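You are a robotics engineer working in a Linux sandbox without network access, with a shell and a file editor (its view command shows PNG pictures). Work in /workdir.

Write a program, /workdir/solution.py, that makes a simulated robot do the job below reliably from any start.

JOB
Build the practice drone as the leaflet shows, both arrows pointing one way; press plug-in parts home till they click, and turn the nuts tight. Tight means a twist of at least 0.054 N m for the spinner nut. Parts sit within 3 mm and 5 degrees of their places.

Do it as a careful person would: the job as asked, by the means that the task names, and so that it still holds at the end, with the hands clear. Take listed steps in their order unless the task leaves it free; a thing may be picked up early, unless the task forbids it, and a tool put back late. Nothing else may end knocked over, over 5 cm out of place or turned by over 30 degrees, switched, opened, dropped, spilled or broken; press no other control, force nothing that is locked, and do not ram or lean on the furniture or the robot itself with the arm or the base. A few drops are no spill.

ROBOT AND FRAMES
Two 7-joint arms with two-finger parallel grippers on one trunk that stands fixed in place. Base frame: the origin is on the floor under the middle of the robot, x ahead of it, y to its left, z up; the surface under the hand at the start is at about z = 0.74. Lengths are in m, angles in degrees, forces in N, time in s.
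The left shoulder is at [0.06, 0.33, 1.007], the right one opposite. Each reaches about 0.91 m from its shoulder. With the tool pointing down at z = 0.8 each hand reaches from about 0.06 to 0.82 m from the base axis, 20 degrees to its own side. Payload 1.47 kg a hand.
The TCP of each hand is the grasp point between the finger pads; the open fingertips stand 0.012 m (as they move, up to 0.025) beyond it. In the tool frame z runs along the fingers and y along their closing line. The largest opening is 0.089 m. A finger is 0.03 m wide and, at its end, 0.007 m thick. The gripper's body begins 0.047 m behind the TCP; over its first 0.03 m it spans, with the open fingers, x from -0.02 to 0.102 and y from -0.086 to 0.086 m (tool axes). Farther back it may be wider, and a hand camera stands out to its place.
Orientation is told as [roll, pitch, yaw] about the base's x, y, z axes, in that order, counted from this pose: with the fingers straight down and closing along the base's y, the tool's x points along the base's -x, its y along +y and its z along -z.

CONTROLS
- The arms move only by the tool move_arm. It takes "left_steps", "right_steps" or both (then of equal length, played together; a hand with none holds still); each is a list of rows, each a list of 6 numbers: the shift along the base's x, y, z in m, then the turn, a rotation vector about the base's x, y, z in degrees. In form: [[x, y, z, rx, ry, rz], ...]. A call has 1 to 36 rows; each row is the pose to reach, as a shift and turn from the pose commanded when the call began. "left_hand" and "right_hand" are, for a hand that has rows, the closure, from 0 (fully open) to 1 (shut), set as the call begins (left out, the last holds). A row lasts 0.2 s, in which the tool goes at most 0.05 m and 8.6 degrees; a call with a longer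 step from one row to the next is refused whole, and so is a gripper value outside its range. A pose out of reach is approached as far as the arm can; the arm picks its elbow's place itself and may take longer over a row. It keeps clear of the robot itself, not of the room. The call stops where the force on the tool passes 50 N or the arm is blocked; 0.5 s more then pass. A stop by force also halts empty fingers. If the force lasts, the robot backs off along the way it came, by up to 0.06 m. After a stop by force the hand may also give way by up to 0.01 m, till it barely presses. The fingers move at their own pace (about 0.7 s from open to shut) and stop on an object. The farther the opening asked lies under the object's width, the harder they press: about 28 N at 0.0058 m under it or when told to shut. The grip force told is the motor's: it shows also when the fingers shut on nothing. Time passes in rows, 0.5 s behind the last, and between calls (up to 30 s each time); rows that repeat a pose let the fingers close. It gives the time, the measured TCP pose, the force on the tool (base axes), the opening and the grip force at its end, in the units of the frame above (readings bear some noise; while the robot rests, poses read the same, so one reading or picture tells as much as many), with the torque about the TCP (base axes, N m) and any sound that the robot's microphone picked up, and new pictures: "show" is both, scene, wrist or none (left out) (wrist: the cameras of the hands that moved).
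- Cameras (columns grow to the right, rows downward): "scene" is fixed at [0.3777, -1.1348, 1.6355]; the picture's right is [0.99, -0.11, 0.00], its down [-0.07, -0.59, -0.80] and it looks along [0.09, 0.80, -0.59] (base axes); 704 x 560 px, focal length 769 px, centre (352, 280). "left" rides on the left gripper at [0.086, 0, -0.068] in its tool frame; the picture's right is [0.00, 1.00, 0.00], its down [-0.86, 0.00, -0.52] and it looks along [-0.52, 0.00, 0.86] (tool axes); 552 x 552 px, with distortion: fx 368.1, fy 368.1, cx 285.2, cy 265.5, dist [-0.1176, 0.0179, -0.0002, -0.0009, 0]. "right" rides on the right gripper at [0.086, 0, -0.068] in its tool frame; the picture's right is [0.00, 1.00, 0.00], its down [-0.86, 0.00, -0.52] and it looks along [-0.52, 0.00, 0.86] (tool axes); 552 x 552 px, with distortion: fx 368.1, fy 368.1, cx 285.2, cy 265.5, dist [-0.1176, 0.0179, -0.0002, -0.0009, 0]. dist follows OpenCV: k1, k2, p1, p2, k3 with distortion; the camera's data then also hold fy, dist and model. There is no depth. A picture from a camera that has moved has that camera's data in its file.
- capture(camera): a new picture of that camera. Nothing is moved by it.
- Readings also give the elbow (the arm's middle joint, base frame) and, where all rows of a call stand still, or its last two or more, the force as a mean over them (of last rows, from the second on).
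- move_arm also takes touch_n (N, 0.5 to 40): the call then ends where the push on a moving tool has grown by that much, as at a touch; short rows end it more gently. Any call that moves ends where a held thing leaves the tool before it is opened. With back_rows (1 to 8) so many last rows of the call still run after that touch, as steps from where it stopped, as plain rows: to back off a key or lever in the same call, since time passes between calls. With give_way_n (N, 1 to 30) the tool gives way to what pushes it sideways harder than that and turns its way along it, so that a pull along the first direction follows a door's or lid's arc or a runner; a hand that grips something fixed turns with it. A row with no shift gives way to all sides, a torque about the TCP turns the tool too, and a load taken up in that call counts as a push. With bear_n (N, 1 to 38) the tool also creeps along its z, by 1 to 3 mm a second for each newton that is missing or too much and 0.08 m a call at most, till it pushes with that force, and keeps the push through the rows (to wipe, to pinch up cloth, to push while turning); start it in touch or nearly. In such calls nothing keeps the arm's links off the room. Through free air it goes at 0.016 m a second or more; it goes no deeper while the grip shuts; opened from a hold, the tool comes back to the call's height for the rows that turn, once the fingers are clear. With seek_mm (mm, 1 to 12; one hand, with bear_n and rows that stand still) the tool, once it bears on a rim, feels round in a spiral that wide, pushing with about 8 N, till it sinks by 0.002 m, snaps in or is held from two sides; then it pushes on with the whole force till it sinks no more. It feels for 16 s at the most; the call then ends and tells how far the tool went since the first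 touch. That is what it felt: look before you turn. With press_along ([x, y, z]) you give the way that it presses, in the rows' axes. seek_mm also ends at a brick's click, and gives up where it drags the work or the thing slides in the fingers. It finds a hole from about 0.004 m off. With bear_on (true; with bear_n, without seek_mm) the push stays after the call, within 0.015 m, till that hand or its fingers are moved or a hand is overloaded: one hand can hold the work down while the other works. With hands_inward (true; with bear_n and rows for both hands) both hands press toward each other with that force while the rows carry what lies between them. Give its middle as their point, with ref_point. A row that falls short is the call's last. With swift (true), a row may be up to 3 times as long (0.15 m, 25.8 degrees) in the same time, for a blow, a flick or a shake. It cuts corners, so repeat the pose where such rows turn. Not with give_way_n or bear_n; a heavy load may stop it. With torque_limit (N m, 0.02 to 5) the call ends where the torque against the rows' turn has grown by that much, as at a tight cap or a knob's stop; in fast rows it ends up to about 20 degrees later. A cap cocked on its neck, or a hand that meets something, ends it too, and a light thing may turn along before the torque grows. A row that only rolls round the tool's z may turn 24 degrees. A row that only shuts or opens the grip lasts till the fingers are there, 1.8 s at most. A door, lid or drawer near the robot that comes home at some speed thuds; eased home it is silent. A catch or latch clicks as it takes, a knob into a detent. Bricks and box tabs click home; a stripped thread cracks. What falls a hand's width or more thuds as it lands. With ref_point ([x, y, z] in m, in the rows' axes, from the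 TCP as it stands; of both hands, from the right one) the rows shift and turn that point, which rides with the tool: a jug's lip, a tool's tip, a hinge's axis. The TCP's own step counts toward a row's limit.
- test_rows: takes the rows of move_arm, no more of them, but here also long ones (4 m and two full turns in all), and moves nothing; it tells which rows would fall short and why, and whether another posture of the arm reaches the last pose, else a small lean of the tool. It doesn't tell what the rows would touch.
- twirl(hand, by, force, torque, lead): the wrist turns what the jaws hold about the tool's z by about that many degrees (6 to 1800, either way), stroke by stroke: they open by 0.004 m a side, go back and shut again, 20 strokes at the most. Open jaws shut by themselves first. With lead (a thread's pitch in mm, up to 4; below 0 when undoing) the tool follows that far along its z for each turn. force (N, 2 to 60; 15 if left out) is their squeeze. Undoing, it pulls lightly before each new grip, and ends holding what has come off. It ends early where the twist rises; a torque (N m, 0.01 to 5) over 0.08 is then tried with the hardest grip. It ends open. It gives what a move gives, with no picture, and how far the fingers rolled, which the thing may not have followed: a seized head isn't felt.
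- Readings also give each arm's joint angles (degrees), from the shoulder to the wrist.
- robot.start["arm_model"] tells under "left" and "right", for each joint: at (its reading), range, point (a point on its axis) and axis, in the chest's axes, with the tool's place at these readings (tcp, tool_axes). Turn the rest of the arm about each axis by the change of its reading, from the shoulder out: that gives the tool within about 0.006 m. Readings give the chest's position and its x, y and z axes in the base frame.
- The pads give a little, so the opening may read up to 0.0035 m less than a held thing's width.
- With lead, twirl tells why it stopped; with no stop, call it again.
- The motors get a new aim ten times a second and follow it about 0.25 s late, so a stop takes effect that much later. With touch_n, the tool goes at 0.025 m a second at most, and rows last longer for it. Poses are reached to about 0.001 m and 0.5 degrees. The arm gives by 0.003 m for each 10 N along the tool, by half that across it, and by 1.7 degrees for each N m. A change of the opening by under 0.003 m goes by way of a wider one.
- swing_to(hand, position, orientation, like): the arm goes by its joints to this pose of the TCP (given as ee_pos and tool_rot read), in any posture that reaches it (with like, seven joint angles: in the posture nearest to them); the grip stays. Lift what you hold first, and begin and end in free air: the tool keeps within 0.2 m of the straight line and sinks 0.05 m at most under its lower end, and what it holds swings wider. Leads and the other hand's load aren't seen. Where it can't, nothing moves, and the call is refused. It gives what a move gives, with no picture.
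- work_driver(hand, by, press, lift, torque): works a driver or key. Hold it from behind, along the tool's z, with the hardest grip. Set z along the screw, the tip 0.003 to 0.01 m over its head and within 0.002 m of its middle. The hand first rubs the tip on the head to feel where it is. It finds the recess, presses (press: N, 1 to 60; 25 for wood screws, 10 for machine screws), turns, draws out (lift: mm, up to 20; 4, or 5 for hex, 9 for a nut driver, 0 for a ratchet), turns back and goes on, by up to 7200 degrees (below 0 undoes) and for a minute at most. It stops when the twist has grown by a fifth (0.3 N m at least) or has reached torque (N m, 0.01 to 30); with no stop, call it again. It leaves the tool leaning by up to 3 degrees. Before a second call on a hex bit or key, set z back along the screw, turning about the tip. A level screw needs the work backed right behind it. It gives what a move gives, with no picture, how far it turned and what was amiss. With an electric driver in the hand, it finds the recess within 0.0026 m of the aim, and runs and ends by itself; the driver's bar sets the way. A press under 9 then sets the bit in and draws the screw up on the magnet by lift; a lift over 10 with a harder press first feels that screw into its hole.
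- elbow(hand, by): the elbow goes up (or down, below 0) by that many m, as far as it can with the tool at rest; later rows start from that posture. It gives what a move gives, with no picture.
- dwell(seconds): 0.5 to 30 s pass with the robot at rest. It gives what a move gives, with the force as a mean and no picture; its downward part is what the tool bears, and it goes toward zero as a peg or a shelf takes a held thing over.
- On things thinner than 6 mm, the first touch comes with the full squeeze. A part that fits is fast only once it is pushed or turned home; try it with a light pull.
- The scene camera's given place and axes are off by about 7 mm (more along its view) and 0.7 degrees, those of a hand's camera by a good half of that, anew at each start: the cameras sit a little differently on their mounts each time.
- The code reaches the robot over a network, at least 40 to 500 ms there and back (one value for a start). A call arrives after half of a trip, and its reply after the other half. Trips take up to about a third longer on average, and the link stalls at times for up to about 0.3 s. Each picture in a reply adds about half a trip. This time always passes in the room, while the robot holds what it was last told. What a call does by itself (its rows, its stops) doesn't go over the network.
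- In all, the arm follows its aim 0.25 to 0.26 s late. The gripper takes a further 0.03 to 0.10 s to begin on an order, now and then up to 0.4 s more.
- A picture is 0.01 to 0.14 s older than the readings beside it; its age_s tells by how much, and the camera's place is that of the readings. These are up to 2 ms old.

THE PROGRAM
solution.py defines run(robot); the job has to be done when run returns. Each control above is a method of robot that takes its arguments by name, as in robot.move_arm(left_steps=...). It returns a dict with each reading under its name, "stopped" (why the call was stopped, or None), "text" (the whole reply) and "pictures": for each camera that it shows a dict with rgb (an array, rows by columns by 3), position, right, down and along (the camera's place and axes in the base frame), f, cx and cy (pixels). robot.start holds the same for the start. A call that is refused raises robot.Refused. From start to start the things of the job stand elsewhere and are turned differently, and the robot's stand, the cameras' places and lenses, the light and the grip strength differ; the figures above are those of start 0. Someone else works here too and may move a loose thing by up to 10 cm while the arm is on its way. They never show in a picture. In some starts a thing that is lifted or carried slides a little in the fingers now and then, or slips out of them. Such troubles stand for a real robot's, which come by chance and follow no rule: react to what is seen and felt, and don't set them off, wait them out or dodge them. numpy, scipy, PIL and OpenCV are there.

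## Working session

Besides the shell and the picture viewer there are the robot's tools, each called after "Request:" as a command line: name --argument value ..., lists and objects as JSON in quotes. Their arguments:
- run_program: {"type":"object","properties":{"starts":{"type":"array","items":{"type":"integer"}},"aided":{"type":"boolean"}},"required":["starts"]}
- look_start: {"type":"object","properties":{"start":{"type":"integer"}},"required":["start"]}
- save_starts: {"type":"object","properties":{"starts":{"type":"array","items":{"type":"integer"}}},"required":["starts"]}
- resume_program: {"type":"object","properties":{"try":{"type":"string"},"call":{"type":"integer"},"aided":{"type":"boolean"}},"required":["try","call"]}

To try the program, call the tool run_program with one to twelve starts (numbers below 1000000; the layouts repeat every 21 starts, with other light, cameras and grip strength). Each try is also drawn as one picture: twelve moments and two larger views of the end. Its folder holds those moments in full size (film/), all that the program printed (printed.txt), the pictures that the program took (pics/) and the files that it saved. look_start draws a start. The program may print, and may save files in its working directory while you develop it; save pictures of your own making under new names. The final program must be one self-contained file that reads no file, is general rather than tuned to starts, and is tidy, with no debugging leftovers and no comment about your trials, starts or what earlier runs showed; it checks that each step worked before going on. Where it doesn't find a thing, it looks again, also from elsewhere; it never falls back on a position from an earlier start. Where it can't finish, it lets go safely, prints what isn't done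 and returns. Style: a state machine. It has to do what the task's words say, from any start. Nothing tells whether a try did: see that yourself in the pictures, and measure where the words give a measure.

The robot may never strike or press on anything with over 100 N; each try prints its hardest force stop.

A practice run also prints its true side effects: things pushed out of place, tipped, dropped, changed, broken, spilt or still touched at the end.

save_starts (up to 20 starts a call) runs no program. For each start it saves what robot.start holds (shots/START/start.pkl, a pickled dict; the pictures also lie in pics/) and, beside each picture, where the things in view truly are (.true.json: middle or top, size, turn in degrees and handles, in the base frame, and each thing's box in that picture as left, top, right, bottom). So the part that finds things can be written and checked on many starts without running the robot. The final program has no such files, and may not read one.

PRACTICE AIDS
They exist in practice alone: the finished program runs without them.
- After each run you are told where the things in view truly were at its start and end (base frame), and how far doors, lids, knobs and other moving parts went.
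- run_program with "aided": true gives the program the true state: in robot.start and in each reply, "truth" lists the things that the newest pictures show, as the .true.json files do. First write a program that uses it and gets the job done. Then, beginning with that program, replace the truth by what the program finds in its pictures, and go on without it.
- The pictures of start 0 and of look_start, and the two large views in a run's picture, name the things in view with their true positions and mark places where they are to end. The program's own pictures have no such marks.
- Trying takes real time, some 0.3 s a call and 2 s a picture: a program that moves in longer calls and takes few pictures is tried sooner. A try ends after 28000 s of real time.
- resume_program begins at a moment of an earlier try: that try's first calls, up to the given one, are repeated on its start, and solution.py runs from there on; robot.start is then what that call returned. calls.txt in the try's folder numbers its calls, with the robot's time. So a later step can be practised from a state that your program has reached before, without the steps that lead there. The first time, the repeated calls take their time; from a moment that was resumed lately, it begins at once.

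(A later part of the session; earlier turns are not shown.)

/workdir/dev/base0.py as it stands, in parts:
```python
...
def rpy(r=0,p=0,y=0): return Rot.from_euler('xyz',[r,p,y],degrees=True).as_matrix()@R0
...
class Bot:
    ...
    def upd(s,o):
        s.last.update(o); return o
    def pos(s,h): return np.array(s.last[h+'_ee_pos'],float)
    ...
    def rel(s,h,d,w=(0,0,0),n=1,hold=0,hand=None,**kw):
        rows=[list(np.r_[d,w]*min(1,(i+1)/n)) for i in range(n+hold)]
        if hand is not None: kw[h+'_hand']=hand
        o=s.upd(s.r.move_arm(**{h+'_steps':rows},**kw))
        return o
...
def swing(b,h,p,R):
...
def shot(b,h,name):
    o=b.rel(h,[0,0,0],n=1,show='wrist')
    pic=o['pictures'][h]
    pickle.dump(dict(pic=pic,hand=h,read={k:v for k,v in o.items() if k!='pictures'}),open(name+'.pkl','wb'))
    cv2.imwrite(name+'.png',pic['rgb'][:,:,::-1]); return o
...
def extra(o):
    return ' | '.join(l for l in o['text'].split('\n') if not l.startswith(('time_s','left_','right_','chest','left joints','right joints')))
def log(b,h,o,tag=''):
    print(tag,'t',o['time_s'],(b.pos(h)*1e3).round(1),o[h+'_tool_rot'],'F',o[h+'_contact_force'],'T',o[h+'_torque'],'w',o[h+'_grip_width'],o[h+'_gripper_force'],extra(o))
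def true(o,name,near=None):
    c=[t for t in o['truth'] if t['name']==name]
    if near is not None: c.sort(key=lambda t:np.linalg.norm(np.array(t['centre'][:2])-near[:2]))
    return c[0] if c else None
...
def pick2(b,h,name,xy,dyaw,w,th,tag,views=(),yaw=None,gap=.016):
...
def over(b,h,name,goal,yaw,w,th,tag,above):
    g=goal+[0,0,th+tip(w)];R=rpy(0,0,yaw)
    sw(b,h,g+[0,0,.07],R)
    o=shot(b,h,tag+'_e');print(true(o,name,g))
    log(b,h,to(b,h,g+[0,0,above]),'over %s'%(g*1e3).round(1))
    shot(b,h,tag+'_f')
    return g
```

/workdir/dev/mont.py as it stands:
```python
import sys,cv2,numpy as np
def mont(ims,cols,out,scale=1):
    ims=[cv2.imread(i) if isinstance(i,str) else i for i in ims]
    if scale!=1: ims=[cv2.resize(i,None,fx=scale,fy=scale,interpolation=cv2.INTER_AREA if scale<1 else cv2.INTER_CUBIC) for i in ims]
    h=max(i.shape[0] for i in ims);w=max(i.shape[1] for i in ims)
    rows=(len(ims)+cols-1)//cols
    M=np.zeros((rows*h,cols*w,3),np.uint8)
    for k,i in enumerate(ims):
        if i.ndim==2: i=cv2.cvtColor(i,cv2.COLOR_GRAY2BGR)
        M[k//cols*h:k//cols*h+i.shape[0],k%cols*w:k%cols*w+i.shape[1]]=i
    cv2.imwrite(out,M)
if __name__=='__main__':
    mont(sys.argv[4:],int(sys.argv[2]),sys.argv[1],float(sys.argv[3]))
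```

View /workdir/tmp/a.png

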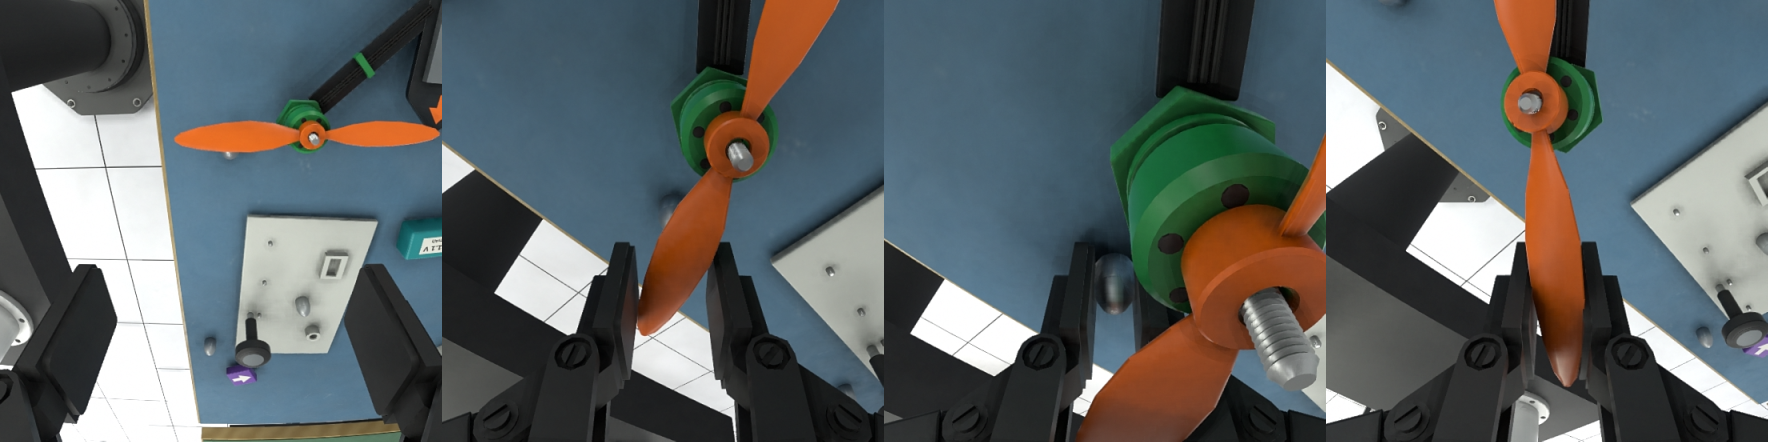

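```bash
cd /workdir && cat > dev/e7.py <<'EOF'
def run(robot):
    global FP
    b=Bot(robot); t=time.time()
    print([k for k in robot.start])
    swing(b,'left',[0.4,0.5,1.0],rpy(0,0,-90))
    h='right'
    pick2(b,h,'spinner nut',[.475,-.284],0,.016,.002,'n1',yaw=180,gap=.012,views=[(31,180,.16),(0,90,.16),(-20,180,.17)])
    g=over(b,h,'spinner nut',np.array([.446,.1382,.808]),180,.016,.002,'n1',.013)
    for i in range(14):
        o=b.rel(h,[0,0,-.001],n=1,hold=2);log(b,h,o,'  step')
        if abs(o[h+'_contact_force'][2])>3: break
    o=shot(b,h,'n1_g');print(true(o,'spinner nut',g))
    for i in range(8):
        o=b.upd(robot.twirl(hand=h,by=360,force=15,torque=.07,lead=1.0));log(b,h,o,'twirl')
        o2=shot(b,h,'n1_t%d'%i);print(true(o2,'spinner nut',g),true(o2,'black propeller',g),true(o2,'practice drone frame'))
        print({k:v for k,v in o.items() if not k.startswith(('left','right','text','truth','chest'))})
        if 'twist' in o['text'] and 'no stop' not in o['text'] and i>1: break
    print(time.time()-t)
EOF
cat dev/base0.py dev/e7.py > solution.py
```

```text
(no output)
```

Request:
resume_program --try "008_start0" --call 106 --aided true

```text
start 0: the program ran to its end; ended at 387 s after 44 calls; force stops 0; side effects: none; picture: runs/009_start0/film.png
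truly, at the start (base frame, m): practice drone frame middle [0.551, 0.032, 0.761], turned 179.0 degrees; black propeller middle [0.612, 0.5, 0.761], turned 15.0 degrees; orange propeller middle [0.639, 0.395, 0.761], turned 15.0 degrees; black propeller middle [0.626, 0.447, 0.761], turned 15.0 degrees; orange propeller middle [0.653, 0.343, 0.761], turned 15.0 degrees; red motor middle [0.35, 0.47, 0.763], turned -163.0 degrees; green motor middle [0.46, 0.542, 0.763], turned -59.0 degrees; blue motor middle [0.602, 0.26, 0.763], turned -10.0 degrees; yellow motor middle [0.4, 0.606, 0.763], turned -96.0 degrees; spinner nut middle [0.392, -0.101, 0.751], turned 153.0 degrees; spinner nut middle [0.401, 0.048, 0.751], turned -93.0 degrees; spinner nut middle [0.365, -0.371, 0.751], turned -77.0 degrees; spinner nut middle [0.475, -0.284, 0.759], turned 132.0 degrees; flight controller middle [0.409, -0.439, 0.749], turned -69.0 degrees; white canopy middle [0.736, -0.419, 0.753], turned -136.0 degrees; flight battery middle [0.604, -0.191, 0.752], turned 95.0 degrees
truly, at the end (base frame, m): practice drone frame middle [0.549, 0.031, 0.761], turned 180.0 degrees; black propeller middle [0.612, 0.499, 0.761], turned 15.0 degrees; orange propeller middle [0.639, 0.395, 0.761], turned 15.0 degrees; black propeller middle [0.443, 0.137, 0.806], turned -3.0 degrees; orange propeller middle [0.442, -0.074, 0.805], turned 3.0 degrees; red motor middle [0.35, 0.47, 0.763], turned -163.0 degrees; green motor middle [0.442, -0.074, 0.794], turned -60.0 degrees; blue motor middle [0.443, 0.138, 0.795], turned -62.0 degrees; yellow motor middle [0.4, 0.606, 0.763], turned -96.0 degrees; spinner nut middle [0.392, -0.101, 0.751], turned 153.0 degrees; spinner nut middle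 [0.401, 0.048, 0.751], turned -93.0 degrees; spinner nut middle [0.365, -0.371, 0.751], turned -77.0 degrees; spinner nut middle [0.443, 0.138, 0.822], turned 135.0 degrees; flight controller middle [0.409, -0.439, 0.749], turned -69.0 degrees; white canopy middle [0.736, -0.419, 0.753], turned -136.0 degrees; flight battery middle [0.604, -0.191, 0.752], turned 95.0 degrees
'centre': [0.444, 0.138, 0.806], 'size': [0.17, 0.018, 0.009], 'yaw': -5.0, 'tilt': 0, 'foot_top_z': [0.801, 0.81]} {'name': 'practice drone frame', 'centre': [0.549, 0.031, 0.761], 'size': [0.248, 0.243, 0.042], 'yaw': 179.0, 'tilt': 0, 'foot_top_z': [0.74, 0.782]}
{'stopped': None, 'time_s': 297.4, 'fingers rolled': 360.0, 'strokes': 4, 'pictures': {}}
twirl t 325.0 [443.9 137.5 839. ] [0.0, -0.2, 179.6] F [-0.4, 0.0, 0.6] T [-0.01, -0.01, 0.04] w 0.0249 0.1 fingers rolled: 360.0 | strokes: 4
{'name': 'spinner nut', 'centre': [0.444, 0.138, 0.823], 'size': [0.016, 0.016, 0.022], 'yaw': 137.0, 'tilt': 0, 'foot_top_z': [0.812, 0.835]} {'name': 'black propeller', 'centre': [0.444, 0.138, 0.806], 'size': [0.17, 0.018, 0.009], 'yaw': -5.0, 'tilt': 0, 'foot_top_z': [0.801, 0.81]} {'name': 'practice drone frame', 'centre': [0.549, 0.031, 0.761], 'size': [0.248, 0.243, 0.042], 'yaw': 180.0, 'tilt': 0, 'foot_top_z': [0.74, 0.782]}
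{'stopped': None, 'time_s': 325.0, 'fingers rolled': 360.0, 'strokes': 4, 'pictures': {}}
twirl t 353.0 [443.8 137.6 838.5] [-0.5, -0.6, 179.1] F [-0.9, -0.1, 0.2] T [0.0, -0.03, 0.0] w 0.0249 0.0 fingers rolled: 360.0 | strokes: 4
{'name': 'spinner nut', 'centre': [0.444, 0.138, 0.823], 'size': [0.016, 0.016, 0.022], 'yaw': 137.0, 'tilt': 0, 'foot_top_z': [0.811, 0.834]} {'name': 'black propeller', 'centre': [0.443, 0.138, 0.806], 'size': [0.17, 0.018, 0.009], 'yaw': -5.0, 'tilt': 0, 'foot_top_z': [0.801, 0.81]} {'name': 'practice drone frame', 'centre': [0.549, 0.031, 0.761], 'size': [0.248, 0.243, 0.042], 'yaw': 180.0, 'tilt': 0, 'foot_top_z': [0.74, 0.782]}
{'stopped': None, 'time_s': 353.0, 'fingers rolled': 360.0, 'strokes': 4, 'pictures': {}}
twirl t 386.4 [444.  137.6 838.4] [-0.1, -0.6, 178.1] F [0.2, 0.8, -0.3] T [0.01, -0.01, -0.01] w 0.0249 0.0 fingers rolled: 314.0 | strokes: 5 | stopped: the twist at the wrist rose to the torque asked for
{'name': 'spinner nut', 'centre': [0.443, 0.138, 0.822], 'size': [0.016, 0.016, 0.022], 'yaw': 135.0, 'tilt': 0, 'foot_top_z': [0.811, 0.833]} {'name': 'black propeller', 'centre': [0.443, 0.137, 0.806], 'size': [0.17, 0.018, 0.009], 'yaw': -3.0, 'tilt': 0, 'foot_top_z': [0.801, 0.81]} {'name': 'practice drone frame', 'centre': [0.549, 0.031, 0.761], 'size': [0.248, 0.243, 0.042], 'yaw': 180.0, 'tilt': 0, 'foot_top_z': [0.74, 0.782]}
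{'stopped': 'the twist at the wrist rose to the torque asked for', 'time_s': 386.4, 'fingers rolled': 314.0, 'strokes': 5, 'pictures': {}}
205.4672498703003
```

```bash
cd /workdir && cut -c1-330 runs/009_start0/printed.txt | grep -v swing; python dev/mont.py tmp/a.png 4 0.8 runs/009_start0/n1_{v0,v1,v2,b,e,g,t0,t5}.png
```

```text
['stopped', 'text', 'time_s', 'left_ee_pos', 'left_tool_rot', 'left_contact_force', 'left_mean force', 'left_torque', 'left_grip_width', 'left_gripper_force', 'left_joint angles', 'left_elbow', 'right_ee_pos', 'right_tool_rot', 'right_contact_force', 'right_mean force', 'right_torque', 'right_grip_width', 'right_gripper_force', 
{'name': 'spinner nut', 'centre': [0.475, -0.284, 0.759], 'size': [0.016, 0.016, 0.022], 'yaw': 132.0, 'tilt': 0, 'foot_top_z': [0.748, 0.77]}
down 0.7750 t 189.5 [ 474.6 -284.2  775.1] [0.1, 0.1, 179.9] F [0.4, 0.6, -0.1] T [0.0, 0.02, 0.04] w 0.0276 0.1 
shut t 190.7 [ 474.5 -284.   775.1] [0.1, 0.1, 179.9] F [0.1, -0.4, 0.3] T [-0.02, 0.0, 0.03] w 0.0156 28.1 
lift t 193.0 [ 474.2 -284.1  787.6] [0.1, 0.1, 179.9] F [-0.1, -0.4, -0.1] T [-0.01, 0.02, -0.03] w 0.0156 27.9 
lift t 196.0 [ 475.4 -284.1  895.2] [0.1, 0.2, 179.9] F [0.1, 1.2, -0.4] T [0.02, 0.0, 0.01] w 0.0156 27.9 
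{'name': 'spinner nut', 'centre': [0.475, -0.284, 0.879], 'size': [0.016, 0.016, 0.022], 'yaw': 133.0, 'tilt': 0, 'foot_top_z': [0.868, 0.891]}
{'name': 'spinner nut', 'centre': [0.446, 0.139, 0.89], 'size': [0.016, 0.016, 0.022], 'yaw': 133.0, 'tilt': 0, 'foot_top_z': [0.879, 0.901]}
over [446.  138.2 835. ] t 203.3 [445.9 137.8 847.7] [0.1, 0.1, 179.9] F [-0.2, -0.9, -0.7] T [-0.01, 0.04, 0.03] w 0.0156 28.0 
  step t 205.6 [445.2 138.6 846.7] [0.1, 0.1, 179.9] F [-0.2, 0.2, 0.9] T [-0.03, 0.02, 0.01] w 0.0156 28.3 
  step t 206.8 [445.6 138.6 845.6] [0.1, 0.1, 179.9] F [0.2, -0.8, -1.0] T [0.01, 0.01, 0.0] w 0.0156 27.5 
  step t 208.0 [445.4 138.3 844.7] [0.1, 0.1, 179.9] F [0.4, -0.6, 0.1] T [-0.02, 0.02, -0.02] w 0.0156 28.2 
  step t 209.2 [445.3 138.5 843.5] [0.1, 0.1, 179.9] F [0.5, -0.4, -0.4] T [-0.02, -0.02, 0.0] w 0.0156 27.8 
  step t 210.4 [445.4 138.6 843.6] [0.1, 0.1, 179.9] F [0.8, -0.4, -0.2] T [-0.01, -0.01, 0.03] w 0.0156 28.7 
  step t 211.6 [445.2 138.4 841. ] [0.2, 0.1, 180.0] F [-0.8, 0.6, -0.3] T [-0.03, 0.01, -0.01] w 0.0156 27.3 
  step t 212.8 [446.  139.3 840.9] [0.1, 0.2, 179.9] F [1.3, 0.8, 2.0] T [0.01, -0.04, 0.0] w 0.0156 27.6 
  step t 214.0 [445.9 139.3 840.9] [0.1, 0.2, 179.9] F [1.7, 1.5, 1.9] T [0.0, -0.03, 0.01] w 0.0156 27.7 
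  step t 215.2 [445.9 138.9 840.7] [0.0, 0.1, 180.0] F [-0.4, 1.8, 4.3] T [-0.01, 0.0, 0.0] w 0.0156 27.8 heard: pop
{'name': 'spinner nut', 'centre': [0.446, 0.139, 0.825], 'size': [0.016, 0.016, 0.022], 'yaw': 133.0, 'tilt': 0, 'foot_top_z': [0.814, 0.837]}
twirl t 241.7 [445.6 139.  840.4] [0.1, -0.4, -180.0] F [-0.2, -0.8, 0.2] T [-0.01, -0.04, 0.02] w 0.0249 0.0 fingers rolled: 360.0 | strokes: 4
{'name': 'spinner nut', 'centre': [0.446, 0.139, 0.826], 'size': [0.016, 0.016, 0.022], 'yaw': 135.0, 'tilt': 0, 'foot_top_z': [0.815, 0.837]} {'name': 'black propeller', 'centre': [0.446, 0.138, 0.806], 'size': [0.17, 0.018, 0.009], 'yaw': -6.0, 'tilt': 0, 'foot_top_z': [0.801, 0.81]} {'name': 'practice drone frame', 'centre': 
{'stopped': None, 'time_s': 241.7, 'fingers rolled': 360.0, 'strokes': 4, 'pictures': {}}
twirl t 270.0 [445.7 138.7 839.3] [0.3, -0.4, 179.6] F [0.4, -0.4, -0.5] T [0.0, -0.02, 0.0] w 0.0249 0.1 fingers rolled: 360.0 | strokes: 4
{'name': 'spinner nut', 'centre': [0.445, 0.138, 0.825], 'size': [0.016, 0.016, 0.022], 'yaw': 136.0, 'tilt': 0, 'foot_top_z': [0.814, 0.836]} {'name': 'black propeller', 'centre': [0.445, 0.138, 0.806], 'size': [0.17, 0.018, 0.009], 'yaw': -5.0, 'tilt': 0, 'foot_top_z': [0.801, 0.81]} {'name': 'practice drone frame', 'centre': 
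{'stopped': None, 'time_s': 270.0, 'fingers rolled': 360.0, 'strokes': 4, 'pictures': {}}
twirl t 297.4 [443.9 138.4 839.1] [-0.3, -0.2, 179.8] F [-0.6, 0.6, 0.1] T [0.02, -0.01, -0.03] w 0.0249 0.1 fingers rolled: 360.0 | strokes: 4
{'name': 'spinner nut', 'centre': [0.444, 0.138, 0.824], 'size': [0.016, 0.016, 0.022], 'yaw': 136.0, 'tilt': 0, 'foot_top_z': [0.813, 0.835]} {'name': 'black propeller', 'centre': [0.444, 0.138, 0.806], 'size': [0.17, 0.018, 0.009], 'yaw': -5.0, 'tilt': 0, 'foot_top_z': [0.801, 0.81]} {'name': 'practice drone frame', 'centre': 
{'stopped': None, 'time_s': 297.4, 'fingers rolled': 360.0, 'strokes': 4, 'pictures': {}}
twirl t 325.0 [443.9 137.5 839. ] [0.0, -0.2, 179.6] F [-0.4, 0.0, 0.6] T [-0.01, -0.01, 0.04] w 0.0249 0.1 fingers rolled: 360.0 | strokes: 4
{'name': 'spinner nut', 'centre': [0.444, 0.138, 0.823], 'size': [0.016, 0.016, 0.022], 'yaw': 137.0, 'tilt': 0, 'foot_top_z': [0.812, 0.835]} {'name': 'black propeller', 'centre': [0.444, 0.138, 0.806], 'size': [0.17, 0.018, 0.009], 'yaw': -5.0, 'tilt': 0, 'foot_top_z': [0.801, 0.81]} {'name': 'practice drone frame', 'centre': 
{'stopped': None, 'time_s': 325.0, 'fingers rolled': 360.0, 'strokes': 4, 'pictures': {}}
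twirl t 353.0 [443.8 137.6 838.5] [-0.5, -0.6, 179.1] F [-0.9, -0.1, 0.2] T [0.0, -0.03, 0.0] w 0.0249 0.0 fingers rolled: 360.0 | strokes: 4
{'name': 'spinner nut', 'centre': [0.444, 0.138, 0.823], 'size': [0.016, 0.016, 0.022], 'yaw': 137.0, 'tilt': 0, 'foot_top_z': [0.811, 0.834]} {'name': 'black propeller', 'centre': [0.443, 0.138, 0.806], 'size': [0.17, 0.018, 0.009], 'yaw': -5.0, 'tilt': 0, 'foot_top_z': [0.801, 0.81]} {'name': 'practice drone frame', 'centre': 
{'stopped': None, 'time_s': 353.0, 'fingers rolled': 360.0, 'strokes': 4, 'pictures': {}}
twirl t 386.4 [444.  137.6 838.4] [-0.1, -0.6, 178.1] F [0.2, 0.8, -0.3] T [0.01, -0.01, -0.01] w 0.0249 0.0 fingers rolled: 314.0 | strokes: 5 | stopped: the twist at the wrist rose to the torque asked for
{'name': 'spinner nut', 'centre': [0.443, 0.138, 0.822], 'size': [0.016, 0.016, 0.022], 'yaw': 135.0, 'tilt': 0, 'foot_top_z': [0.811, 0.833]} {'name': 'black propeller', 'centre': [0.443, 0.137, 0.806], 'size': [0.17, 0.018, 0.009], 'yaw': -3.0, 'tilt': 0, 'foot_top_z': [0.801, 0.81]} {'name': 'practice drone frame', 'centre': 
{'stopped': 'the twist at the wrist rose to the torque asked for', 'time_s': 386.4, 'fingers rolled': 314.0, 'strokes': 5, 'pictures': {}}
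205.4672498703003
```

View /workdir/tmp/a.png

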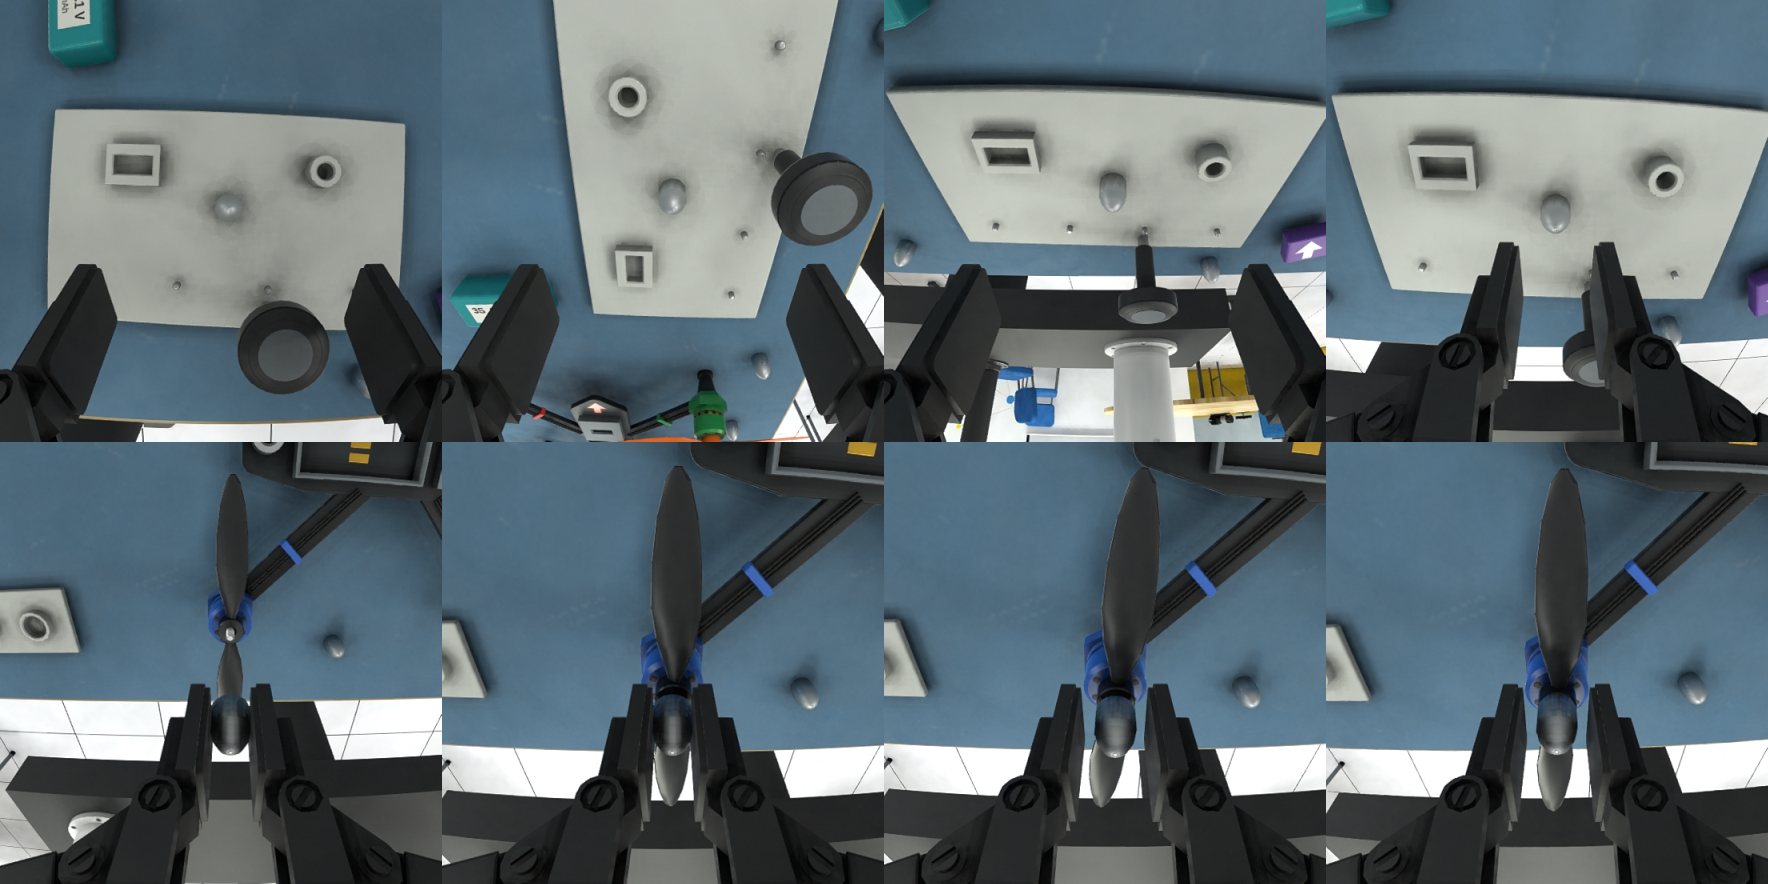

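```bash
cd /workdir && tail -3 runs/009_start0/calls.txt; head -3 runs/009_start0/calls.txt; cat > dev/e8.py <<'EOF'
def tq(b,h,n=12):
    T=[];s=''
    for i in range(n):
        o=b.upd(b.r.dwell(seconds=.5));T.append(list(o[h+'_torque'])+list(o[h+'_contact_force']));s+=extra(o)
    return np.mean(T,0).round(3),s
def run(robot):
    b=Bot(robot); t=time.time()
    h='right';g=b.pos(h)
    log(b,h,b.rel(h,[0,0,0],hand=1,hold=1),'shut')
    for i in range(6):
        o=b.rel(h,[0,0,-.0005],n=1,hold=2);log(b,h,o,'  step')
        if abs(o[h+'_contact_force'][2])>8 or 'snap' in o['text']: break
    o=b.rel(h,[0,0,.0005],n=1,hold=2);log(b,h,o,'  back')
    print(robot.dwell(seconds=2)['text'])
    o2=shot(b,h,'a');print(true(o2,'spinner nut',g),true(o2,'blue motor',g))
    for i in range(16):
        o=b.rel(h,[0,0,0],[0,0,-4],n=2);log(b,h,o,'turn');print('   ',tq(b,h))
        if i%3==2:
            o2=shot(b,h,'a');print([true(o2,n,g)['yaw'] for n in ('spinner nut','blue motor','black propeller','practice drone frame')])
    print(time.time()-t)
EOF
cat dev/base0.py dev/e8.py > solution.py
```

```text
148 353.8 s move_arm
149 386.4 s twirl
150 387.2 s move_arm
1 2.2 s swing_to
2 4.2 s swing_to
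3 5.1 s move_arm
```

Request:
resume_program --try "009_start0" --call 150 --aided true

```text
start 0: the program ran to its end; ended at 632 s after 223 calls; force stops 0; side effects: tq nut is still touched; picture: runs/010_start0/film.png
truly, at the start (base frame, m): practice drone frame middle [0.551, 0.032, 0.761], turned 179.0 degrees; black propeller middle [0.612, 0.5, 0.761], turned 15.0 degrees; orange propeller middle [0.639, 0.395, 0.761], turned 15.0 degrees; black propeller middle [0.626, 0.447, 0.761], turned 15.0 degrees; orange propeller middle [0.653, 0.343, 0.761], turned 15.0 degrees; red motor middle [0.35, 0.47, 0.763], turned -163.0 degrees; green motor middle [0.46, 0.542, 0.763], turned -59.0 degrees; blue motor middle [0.602, 0.26, 0.763], turned -10.0 degrees; yellow motor middle [0.4, 0.606, 0.763], turned -96.0 degrees; spinner nut middle [0.392, -0.101, 0.751], turned 153.0 degrees; spinner nut middle [0.401, 0.048, 0.751], turned -93.0 degrees; spinner nut middle [0.365, -0.371, 0.751], turned -77.0 degrees; spinner nut middle [0.475, -0.284, 0.759], turned 132.0 degrees; flight controller middle [0.409, -0.439, 0.749], turned -69.0 degrees; white canopy middle [0.736, -0.419, 0.753], turned -136.0 degrees; flight battery middle [0.604, -0.191, 0.752], turned 95.0 degrees
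truly, at the end (base frame, m): practice drone frame middle [0.55, 0.03, 0.761], turned 179.0 degrees; black propeller middle [0.612, 0.499, 0.761], turned 15.0 degrees; orange propeller middle [0.639, 0.395, 0.761], turned 15.0 degrees; black propeller middle [0.447, 0.138, 0.805], turned -10.0 degrees; orange propeller middle [0.442, -0.074, 0.805], turned 2.0 degrees; red motor middle [0.35, 0.47, 0.763], turned -163.0 degrees; green motor middle [0.443, -0.074, 0.794], turned -60.0 degrees; blue motor middle [0.446, 0.138, 0.794], turned -65.0 degrees; yellow motor middle [0.4, 0.606, 0.763], turned -96.0 degrees; spinner nut middle [0.392, -0.101, 0.751], turned 153.0 degrees; spinner nut middle [0.401, 0.048, 0.751], turned -93.0 degrees; spinner nut middle [0.365, -0.371, 0.751], turned -77.0 degrees; spinner nut middle [0.446, 0.138, 0.821], turned 128.0 degrees; flight controller middle [0.409, -0.439, 0.749], turned -69.0 degrees; white canopy middle [0.736, -0.419, 0.753], turned -136.0 degrees; flight battery middle [0.604, -0.191, 0.752], turned 95.0 degrees
3] w 0.0157 27.8 
    (array([ 0.024,  0.013,  0.106,  0.042, -0.542,  2.575]), '')
[128.0, -66.0, -11.0, 179.0]
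turn t 443.7 [446.8 138.7 836.7] [1.5, -0.6, 162.8] F [0.3, -0.7, 3.0] T [0.02, 0.0, 0.16] w 0.016 27.9 
    (array([ 0.027, -0.024,  0.114,  0.608, -0.658,  2.825]), '')
turn t 458.0 [446.8 138.9 836.6] [1.7, -0.8, 158.5] F [-0.8, -0.9, 3.7] T [-0.01, 0.05, 0.04] w 0.016 28.2 
    (array([ 0.019, -0.01 ,  0.104,  0.158, -0.967,  3.058]), '')
turn t 472.3 [446.3 138.6 836.6] [1.4, -0.9, 154.8] F [1.0, 1.4, -0.4] T [0.12, -0.02, 0.03] w 0.016 27.7 
    (array([ 0.096, -0.008,  0.074, -0.108,  1.242,  0.017]), '')
[129.0, -65.0, -10.0, 179.0]
turn t 487.6 [446.6 138.6 836.5] [1.6, -0.7, 150.5] F [0.7, -0.5, 1.4] T [-0.01, 0.03, 0.03] w 0.016 27.4 
    (array([ 0.008, -0.013,  0.037,  0.117, -0.333,  2.392]), '')
turn t 502.0 [446.4 138.8 836.5] [1.4, -0.8, 146.8] F [0.2, -0.2, 2.1] T [0.03, 0.01, 0.04] w 0.0155 28.1 
    (array([ 0.032, -0.012,  0.053,  0.25 , -0.283,  2.458]), '')
turn t 516.2 [446.5 139.  836.4] [1.6, -0.7, 142.6] F [-1.8, -1.2, 3.2] T [-0.03, 0.06, 0.09] w 0.0155 27.6 
    (array([ 0.005,  0.035,  0.088, -0.85 , -1.05 ,  3.25 ]), '')
[128.0, -65.0, -10.0, 179.0]
turn t 531.4 [446.6 138.9 836.4] [1.4, -0.8, 138.8] F [0.1, 1.3, 0.6] T [0.06, -0.04, 0.12] w 0.0155 28.4 
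    (array([ 0.013, -0.012,  0.105,  0.1  , -0.05 , -0.108]), '')
turn t 545.8 [446.5 138.9 836.2] [1.3, -0.9, 134.6] F [-0.1, -0.3, 1.3] T [0.0, 0.01, 0.15] w 0.0159 27.8 
    (array([ 0.042, -0.012,  0.149, -0.058, -0.558,  2.25 ]), '')
turn t 560.0 [446.5 138.6 836.1] [1.3, -0.7, 130.9] F [0.6, 1.5, 0.3] T [0.1, -0.07, 0.14] w 0.0159 28.4 
    (array([ 0.083, -0.038,  0.136,  0.308,  0.783, -0.083]), '')
[127.0, -67.0, -11.0, 179.0]
turn t 575.0 [446.8 138.4 836. ] [1.6, -0.9, 126.6] F [-1.1, 0.1, 0.8] T [0.03, 0.03, 0.09] w 0.0159 28.5 
    (array([ 0.023, -0.009,  0.111, -0.25 ,  0.108, -0.125]), '')
turn t 589.3 [447.1 138.3 836. ] [1.7, -0.7, 122.6] F [-1.4, -0.6, 2.0] T [0.03, -0.04, 0.09] w 0.0159 27.8 
    (array([ 0.028, -0.038,  0.065,  0.1  , -0.467,  2.417]), '')
turn t 603.4 [447.1 138.2 836. ] [1.5, -0.7, 118.7] F [-0.2, -1.2, 2.8] T [0.01, -0.03, 0.03] w 0.0155 28.1 
    (array([ 0.032, -0.006,  0.035, -0.242, -0.133,  2.492]), '')
[129.0, -65.0, -10.0, 179.0]
turn t 618.4 [446.6 138.5 835.9] [1.3, -0.9, 114.4] F [1.1, 0.0, 0.6] T [0.03, -0.02, 0.1] w 0.0155 28.2 
    (array([ 0.043, -0.005,  0.068,  0.117,  0.508,  0.025]), '')
250.55958795547485
```

```bash
cd /workdir; cut -c1-300 runs/010_start0/printed.txt
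```

```text
shut t 387.3 [446.9 138.4 838.1] [1.6, -0.8, 178.4] F [-0.5, -0.2, 0.4] T [-0.04, 0.02, -0.03] w 0.0157 28.1 
  step t 388.5 [446.9 138.4 838.1] [1.6, -0.8, 178.4] F [-0.7, -1.3, 0.3] T [0.04, 0.02, 0.0] w 0.0157 27.8 
  step t 389.7 [447.  138.4 837.9] [1.6, -0.8, 178.4] F [0.0, -0.9, 2.3] T [-0.02, 0.02, 0.04] w 0.0157 28.2 
  step t 390.9 [446.8 138.9 837.5] [1.6, -0.8, 178.4] F [-0.6, -0.3, 4.2] T [-0.02, 0.01, -0.04] w 0.0157 28.0 
  step t 392.1 [446.8 138.9 837.5] [1.6, -0.8, 178.4] F [-0.4, -0.6, 2.8] T [-0.02, 0.03, 0.05] w 0.0157 27.7 
  step t 393.3 [446.9 139.  837.4] [1.7, -0.8, 178.4] F [-0.9, -0.7, 4.0] T [-0.06, 0.0, 0.0] w 0.0157 28.4 
  step t 394.5 [446.9 139.  837.3] [1.7, -0.8, 178.4] F [-0.7, -1.0, 3.8] T [-0.01, 0.0, 0.02] w 0.0157 27.8 
  back t 395.7 [446.9 139.  837.3] [1.7, -0.8, 178.4] F [-0.1, -1.5, 3.3] T [-0.06, 0.04, -0.05] w 0.0157 28.0 
time_s: 398.3
left_ee_pos: [0.4001, 0.5, 0.9996]
left_tool_rot: [0.0, 0.1, -89.9]
left_contact_force: [0.7, 0.2, -0.1]
left_mean force: [-0.1, -0.07, -0.09]
left_torque: [-0.03, -0.05, -0.02]
left_grip_width: 0.0259
left_gripper_force: 0.0
left_joint angles: [-25.9, -18.4, -0.6, 130.2, -0.3, 68.1, 63.8]
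left_elbow: [0.0221, 0.3075, 1.3045]
right_ee_pos: [0.4471, 0.1388, 0.8368]
right_tool_rot: [1.6, -0.8, 178.4]
right_contact_force: [-1.3, -0.5, 2.3]
right_mean force: [-0.56, -0.9, 3.37]
right_torque: [0.03, 0.01, 0.0]
right_grip_width: 0.0157
right_gripper_force: 27.5
right_joint angles: [44.7, 35.7, 7.5, 88.8, -5.6, 57.6, 55.5]
right_elbow: [0.2059, -0.1746, 1.2141]
chest position: [0.0, 0.0, 1.0071]
chest axes: [[1.0, 0.0, 0.0001], [0.0, 1.0, 0.0], [-0.0001, 0.0, 1.0]]
{'name': 'spinner nut', 'centre': [0.446, 0.138, 0.821], 'size': [0.016, 0.016, 0.022], 'yaw': 137.0, 'tilt': 1, 'foot_top_z': [0.809, 0.832]} {'name': 'blue motor', 'centre': [0.446, 0.138, 0.794], 'size': [0.028, 0.028, 0.046], 'yaw': -63.0, 'tilt': 1, 'foot_top_z': [0.771, 0.818]}
turn t 400.2 [447.  138.7 836.9] [1.6, -0.8, 174.8] F [0.9, -2.7, 3.0] T [-0.02, 0.0, 0.09] w 0.0157 28.0 
    (array([ 1.000e-03, -1.200e-02,  6.700e-02,  3.500e-01, -8.420e-01,
        2.733e+00]), '')
turn t 414.4 [447.1 138.7 836.8] [1.5, -0.7, 170.6] F [-0.6, -2.0, 2.5] T [-0.03, 0.02, 0.08] w 0.0157 27.9 
    (array([ 0.003, -0.005,  0.081, -0.008, -0.775,  2.667]), '')
turn t 428.6 [447.2 138.6 836.8] [1.4, -0.8, 166.9] F [0.0, -1.3, 3.0] T [-0.03, 0.0, 0.13] w 0.0157 27.8 
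    (array([ 0.024,  0.013,  0.106,  0.042, -0.542,  2.575]), '')
[128.0, -66.0, -11.0, 179.0]
turn t 443.7 [446.8 138.7 836.7] [1.5, -0.6, 162.8] F [0.3, -0.7, 3.0] T [0.02, 0.0, 0.16] w 0.016 27.9 
    (array([ 0.027, -0.024,  0.114,  0.608, -0.658,  2.825]), '')
turn t 458.0 [446.8 138.9 836.6] [1.7, -0.8, 158.5] F [-0.8, -0.9, 3.7] T [-0.01, 0.05, 0.04] w 0.016 28.2 
    (array([ 0.019, -0.01 ,  0.104,  0.158, -0.967,  3.058]), '')
turn t 472.3 [446.3 138.6 836.6] [1.4, -0.9, 154.8] F [1.0, 1.4, -0.4] T [0.12, -0.02, 0.03] w 0.016 27.7 
    (array([ 0.096, -0.008,  0.074, -0.108,  1.242,  0.017]), '')
[129.0, -65.0, -10.0, 179.0]
turn t 487.6 [446.6 138.6 836.5] [1.6, -0.7, 150.5] F [0.7, -0.5, 1.4] T [-0.01, 0.03, 0.03] w 0.016 27.4 
    (array([ 0.008, -0.013,  0.037,  0.117, -0.333,  2.392]), '')
turn t 502.0 [446.4 138.8 836.5] [1.4, -0.8, 146.8] F [0.2, -0.2, 2.1] T [0.03, 0.01, 0.04] w 0.0155 28.1 
    (array([ 0.032, -0.012,  0.053,  0.25 , -0.283,  2.458]), '')
turn t 516.2 [446.5 139.  836.4] [1.6, -0.7, 142.6] F [-1.8, -1.2, 3.2] T [-0.03, 0.06, 0.09] w 0.0155 27.6 
    (array([ 0.005,  0.035,  0.088, -0.85 , -1.05 ,  3.25 ]), '')
[128.0, -65.0, -10.0, 179.0]
turn t 531.4 [446.6 138.9 836.4] [1.4, -0.8, 138.8] F [0.1, 1.3, 0.6] T [0.06, -0.04, 0.12] w 0.0155 28.4 
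    (array([ 0.013, -0.012,  0.105,  0.1  , -0.05 , -0.108]), '')
turn t 545.8 [446.5 138.9 836.2] [1.3, -0.9, 134.6] F [-0.1, -0.3, 1.3] T [0.0, 0.01, 0.15] w 0.0159 27.8 
    (array([ 0.042, -0.012,  0.149, -0.058, -0.558,  2.25 ]), '')
turn t 560.0 [446.5 138.6 836.1] [1.3, -0.7, 130.9] F [0.6, 1.5, 0.3] T [0.1, -0.07, 0.14] w 0.0159 28.4 
    (array([ 0.083, -0.038,  0.136,  0.308,  0.783, -0.083]), '')
[127.0, -67.0, -11.0, 179.0]
turn t 575.0 [446.8 138.4 836. ] [1.6, -0.9, 126.6] F [-1.1, 0.1, 0.8] T [0.03, 0.03, 0.09] w 0.0159 28.5 
    (array([ 0.023, -0.009,  0.111, -0.25 ,  0.108, -0.125]), '')
turn t 589.3 [447.1 138.3 836. ] [1.7, -0.7, 122.6] F [-1.4, -0.6, 2.0] T [0.03, -0.04, 0.09] w 0.0159 27.8 
    (array([ 0.028, -0.038,  0.065,  0.1  , -0.467,  2.417]), '')
turn t 603.4 [447.1 138.2 836. ] [1.5, -0.7, 118.7] F [-0.2, -1.2, 2.8] T [0.01, -0.03, 0.03] w 0.0155 28.1 
    (array([ 0.032, -0.006,  0.035, -0.242, -0.133,  2.492]), '')
[129.0, -65.0, -10.0, 179.0]
turn t 618.4 [446.6 138.5 835.9] [1.3, -0.9, 114.4] F [1.1, 0.0, 0.6] T [0.03, -0.02, 0.1] w 0.0155 28.2 
    (array([ 0.043, -0.005,  0.068,  0.117,  0.508,  0.025]), '')
250.55958795547485
```

```bash
cd /workdir && cat > dev/e9.py <<'EOF'
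def lg(b,h,o,tag): print(tag,(b.pos(h)*1e3).round(1),o[h+'_tool_rot'],'F',o.get(h+'_mean force'),o[h+'_torque'],o[h+'_grip_width'],extra(o))
def run(robot):
    b=Bot(robot); t=time.time()
    h='right';g=b.pos(h)
    log(b,h,b.rel(h,[0,0,0],hand=1,hold=1),'shut')
    def st():
        o2=shot(b,h,'a');print([true(o2,n,g) for n in ('blue motor','practice drone frame')])
    for rep in range(2):
        for i in range(10):
            o=b.rel(h,[0,0,-.001],n=1,hold=4);lg(b,h,o,'  down')
            if abs(o[h+'_contact_force'][2])>12: break
        st()
        for i in range(12):
            o=b.rel(h,[0,0,.001],n=1,hold=4);lg(b,h,o,'  up')
        st()
    for i in range(14):
        o=b.rel(h,[0,0,-.001],n=1,hold=4);lg(b,h,o,'  down')
        if abs(o[h+'_contact_force'][2])>4: break
    for i in range(6):
        o=b.rel(h,[0,0,0],[1.5,0,0],n=1,hold=4);lg(b,h,o,'  lean')
    st()
    print(time.time()-t)
EOF
cat dev/base0.py dev/e9.py > solution.py
```

```text
(no output)
```

Request:
resume_program --try "009_start0" --call 150 --aided true

```text
start 0: the program ran to its end; ended at 484 s after 64 calls; force stops 0; side effects: tq nut is still touched; picture: runs/011_start0/film.png
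truly, at the start (base frame, m): practice drone frame middle [0.551, 0.032, 0.761], turned 179.0 degrees; black propeller middle [0.612, 0.5, 0.761], turned 15.0 degrees; orange propeller middle [0.639, 0.395, 0.761], turned 15.0 degrees; black propeller middle [0.626, 0.447, 0.761], turned 15.0 degrees; orange propeller middle [0.653, 0.343, 0.761], turned 15.0 degrees; red motor middle [0.35, 0.47, 0.763], turned -163.0 degrees; green motor middle [0.46, 0.542, 0.763], turned -59.0 degrees; blue motor middle [0.602, 0.26, 0.763], turned -10.0 degrees; yellow motor middle [0.4, 0.606, 0.763], turned -96.0 degrees; spinner nut middle [0.392, -0.101, 0.751], turned 153.0 degrees; spinner nut middle [0.401, 0.048, 0.751], turned -93.0 degrees; spinner nut middle [0.365, -0.371, 0.751], turned -77.0 degrees; spinner nut middle [0.475, -0.284, 0.759], turned 132.0 degrees; flight controller middle [0.409, -0.439, 0.749], turned -69.0 degrees; white canopy middle [0.736, -0.419, 0.753], turned -136.0 degrees; flight battery middle [0.604, -0.191, 0.752], turned 95.0 degrees
truly, at the end (base frame, m): practice drone frame middle [0.55, 0.032, 0.761], turned 179.0 degrees; black propeller middle [0.612, 0.499, 0.761], turned 15.0 degrees; orange propeller middle [0.639, 0.395, 0.761], turned 15.0 degrees; black propeller middle [0.447, 0.139, 0.805], turned -9.0 degrees; orange propeller middle [0.441, -0.071, 0.805], turned 2.0 degrees; red motor middle [0.35, 0.47, 0.763], turned -163.0 degrees; green motor middle [0.441, -0.072, 0.794], turned -61.0 degrees; blue motor middle [0.447, 0.139, 0.795], turned -65.0 degrees; yellow motor middle [0.4, 0.606, 0.763], turned -96.0 degrees; spinner nut middle [0.392, -0.101, 0.751], turned 153.0 degrees; spinner nut middle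 [0.401, 0.048, 0.751], turned -93.0 degrees; spinner nut middle [0.365, -0.371, 0.751], turned -77.0 degrees; spinner nut middle [0.447, 0.138, 0.821], turned 135.0 degrees; flight controller middle [0.409, -0.439, 0.749], turned -69.0 degrees; white canopy middle [0.736, -0.419, 0.753], turned -136.0 degrees; flight battery middle [0.604, -0.191, 0.752], turned 95.0 degrees
6] [1.6, -0.8, 178.4] F [-0.16, 0.94, 0.95] [0.07, 0.02, -0.01] 0.0155 
  up [447.5 138.9 837.9] [1.6, -0.8, 178.4] F [-0.1, 0.02, 0.22] [0.03, 0.02, -0.01] 0.0155 
  up [446.7 138.8 838.6] [1.7, -0.7, 178.4] F [0.94, -0.07, -0.27] [0.0, -0.07, 0.01] 0.0155 
  up [446.8 138.7 840.4] [1.7, -0.8, 178.4] F [-0.01, -0.21, -0.23] [-0.02, 0.01, 0.01] 0.0155 
  up [446.8 138.7 840.3] [1.7, -0.8, 178.4] F [0.04, 0.07, -0.71] [0.01, 0.0, 0.01] 0.0155 
  up [446.6 137.7 841.7] [1.6, -0.8, 178.4] F [-0.12, 0.16, -0.46] [0.02, -0.02, 0.03] 0.0155 
[{'name': 'blue motor', 'centre': [0.446, 0.137, 0.799], 'size': [0.028, 0.028, 0.046], 'yaw': -64.0, 'tilt': 1, 'foot_top_z': [0.776, 0.823]}, {'name': 'practice drone frame', 'centre': [0.55, 0.03, 0.761], 'size': [0.248, 0.243, 0.042], 'yaw': 179.0, 'tilt': 0, 'foot_top_z': [0.74, 0.782]}]
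  down [446.8 137.8 841.3] [1.6, -0.8, 178.4] F [-0.26, 0.13, 0.0] [0.03, 0.02, 0.05] 0.0155 
  down [446.5 138.4 839.9] [1.5, -0.8, 178.4] F [-0.26, 1.04, -0.16] [0.06, -0.01, -0.01] 0.0155 
  down [446.5 138.3 838.7] [1.6, -0.8, 178.4] F [-0.35, 0.69, -0.53] [0.07, 0.01, 0.0] 0.0155 
  down [446.5 138.3 838.8] [1.6, -0.8, 178.4] F [0.09, 0.52, -0.87] [0.02, 0.04, 0.03] 0.0155 
  down [446.5 138.4 837.7] [1.6, -0.8, 178.4] F [-0.33, -0.06, 0.71] [0.01, -0.01, -0.01] 0.0155 
  down [446.5 138.4 837.3] [1.6, -0.8, 178.4] F [-0.28, -0.21, 2.08] [0.0, -0.01, -0.02] 0.0155 
  down [446.8 138.3 837.3] [1.5, -0.8, 178.5] F [-0.09, 0.11, 3.26] [0.0, 0.05, 0.02] 0.0155 
  down [446.6 138.4 836.5] [1.6, -0.8, 178.4] F [-1.17, -1.19, 5.1] [-0.01, 0.03, 0.04] 0.0155 
  lean [446.4 137.5 836.3] [0.3, -0.7, 178.5] F [-1.97, -2.66, 4.98] [-0.14, 0.07, 0.04] 0.0155 
  lean [446.6 137.  836.2] [-0.9, -1.1, 178.5] F [-1.56, -3.31, 5.19] [-0.16, 0.0, 0.03] 0.0155 
  lean [446.7 136.3 836.4] [-2.1, -1.0, 178.5] F [-2.22, -4.83, 5.95] [-0.33, 0.09, 0.05] 0.0155 
  lean [446.8 135.9 836.2] [-3.7, -0.9, 178.5] F [-2.11, -4.82, 6.05] [-0.38, 0.05, 0.03] 0.0157 
  lean [447.3 136.  836.1] [-4.9, -0.9, 178.5] F [-1.91, -4.64, 5.1] [-0.38, 0.1, 0.03] 0.0157 
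  lean [447.9 136.  836.6] [-6.8, -1.1, 178.3] F [-0.35, -4.5, 4.17] [-0.29, 0.04, 0.03] 0.0157 
[{'name': 'blue motor', 'centre': [0.447, 0.139, 0.795], 'size': [0.028, 0.028, 0.046], 'yaw': -65.0, 'tilt': 3, 'foot_top_z': [0.771, 0.819]}, {'name': 'practice drone frame', 'centre': [0.55, 0.032, 0.761], 'size': [0.248, 0.243, 0.042], 'yaw': 179.0, 'tilt': 0, 'foot_top_z': [0.74, 0.782]}]
134.70935678482056
```

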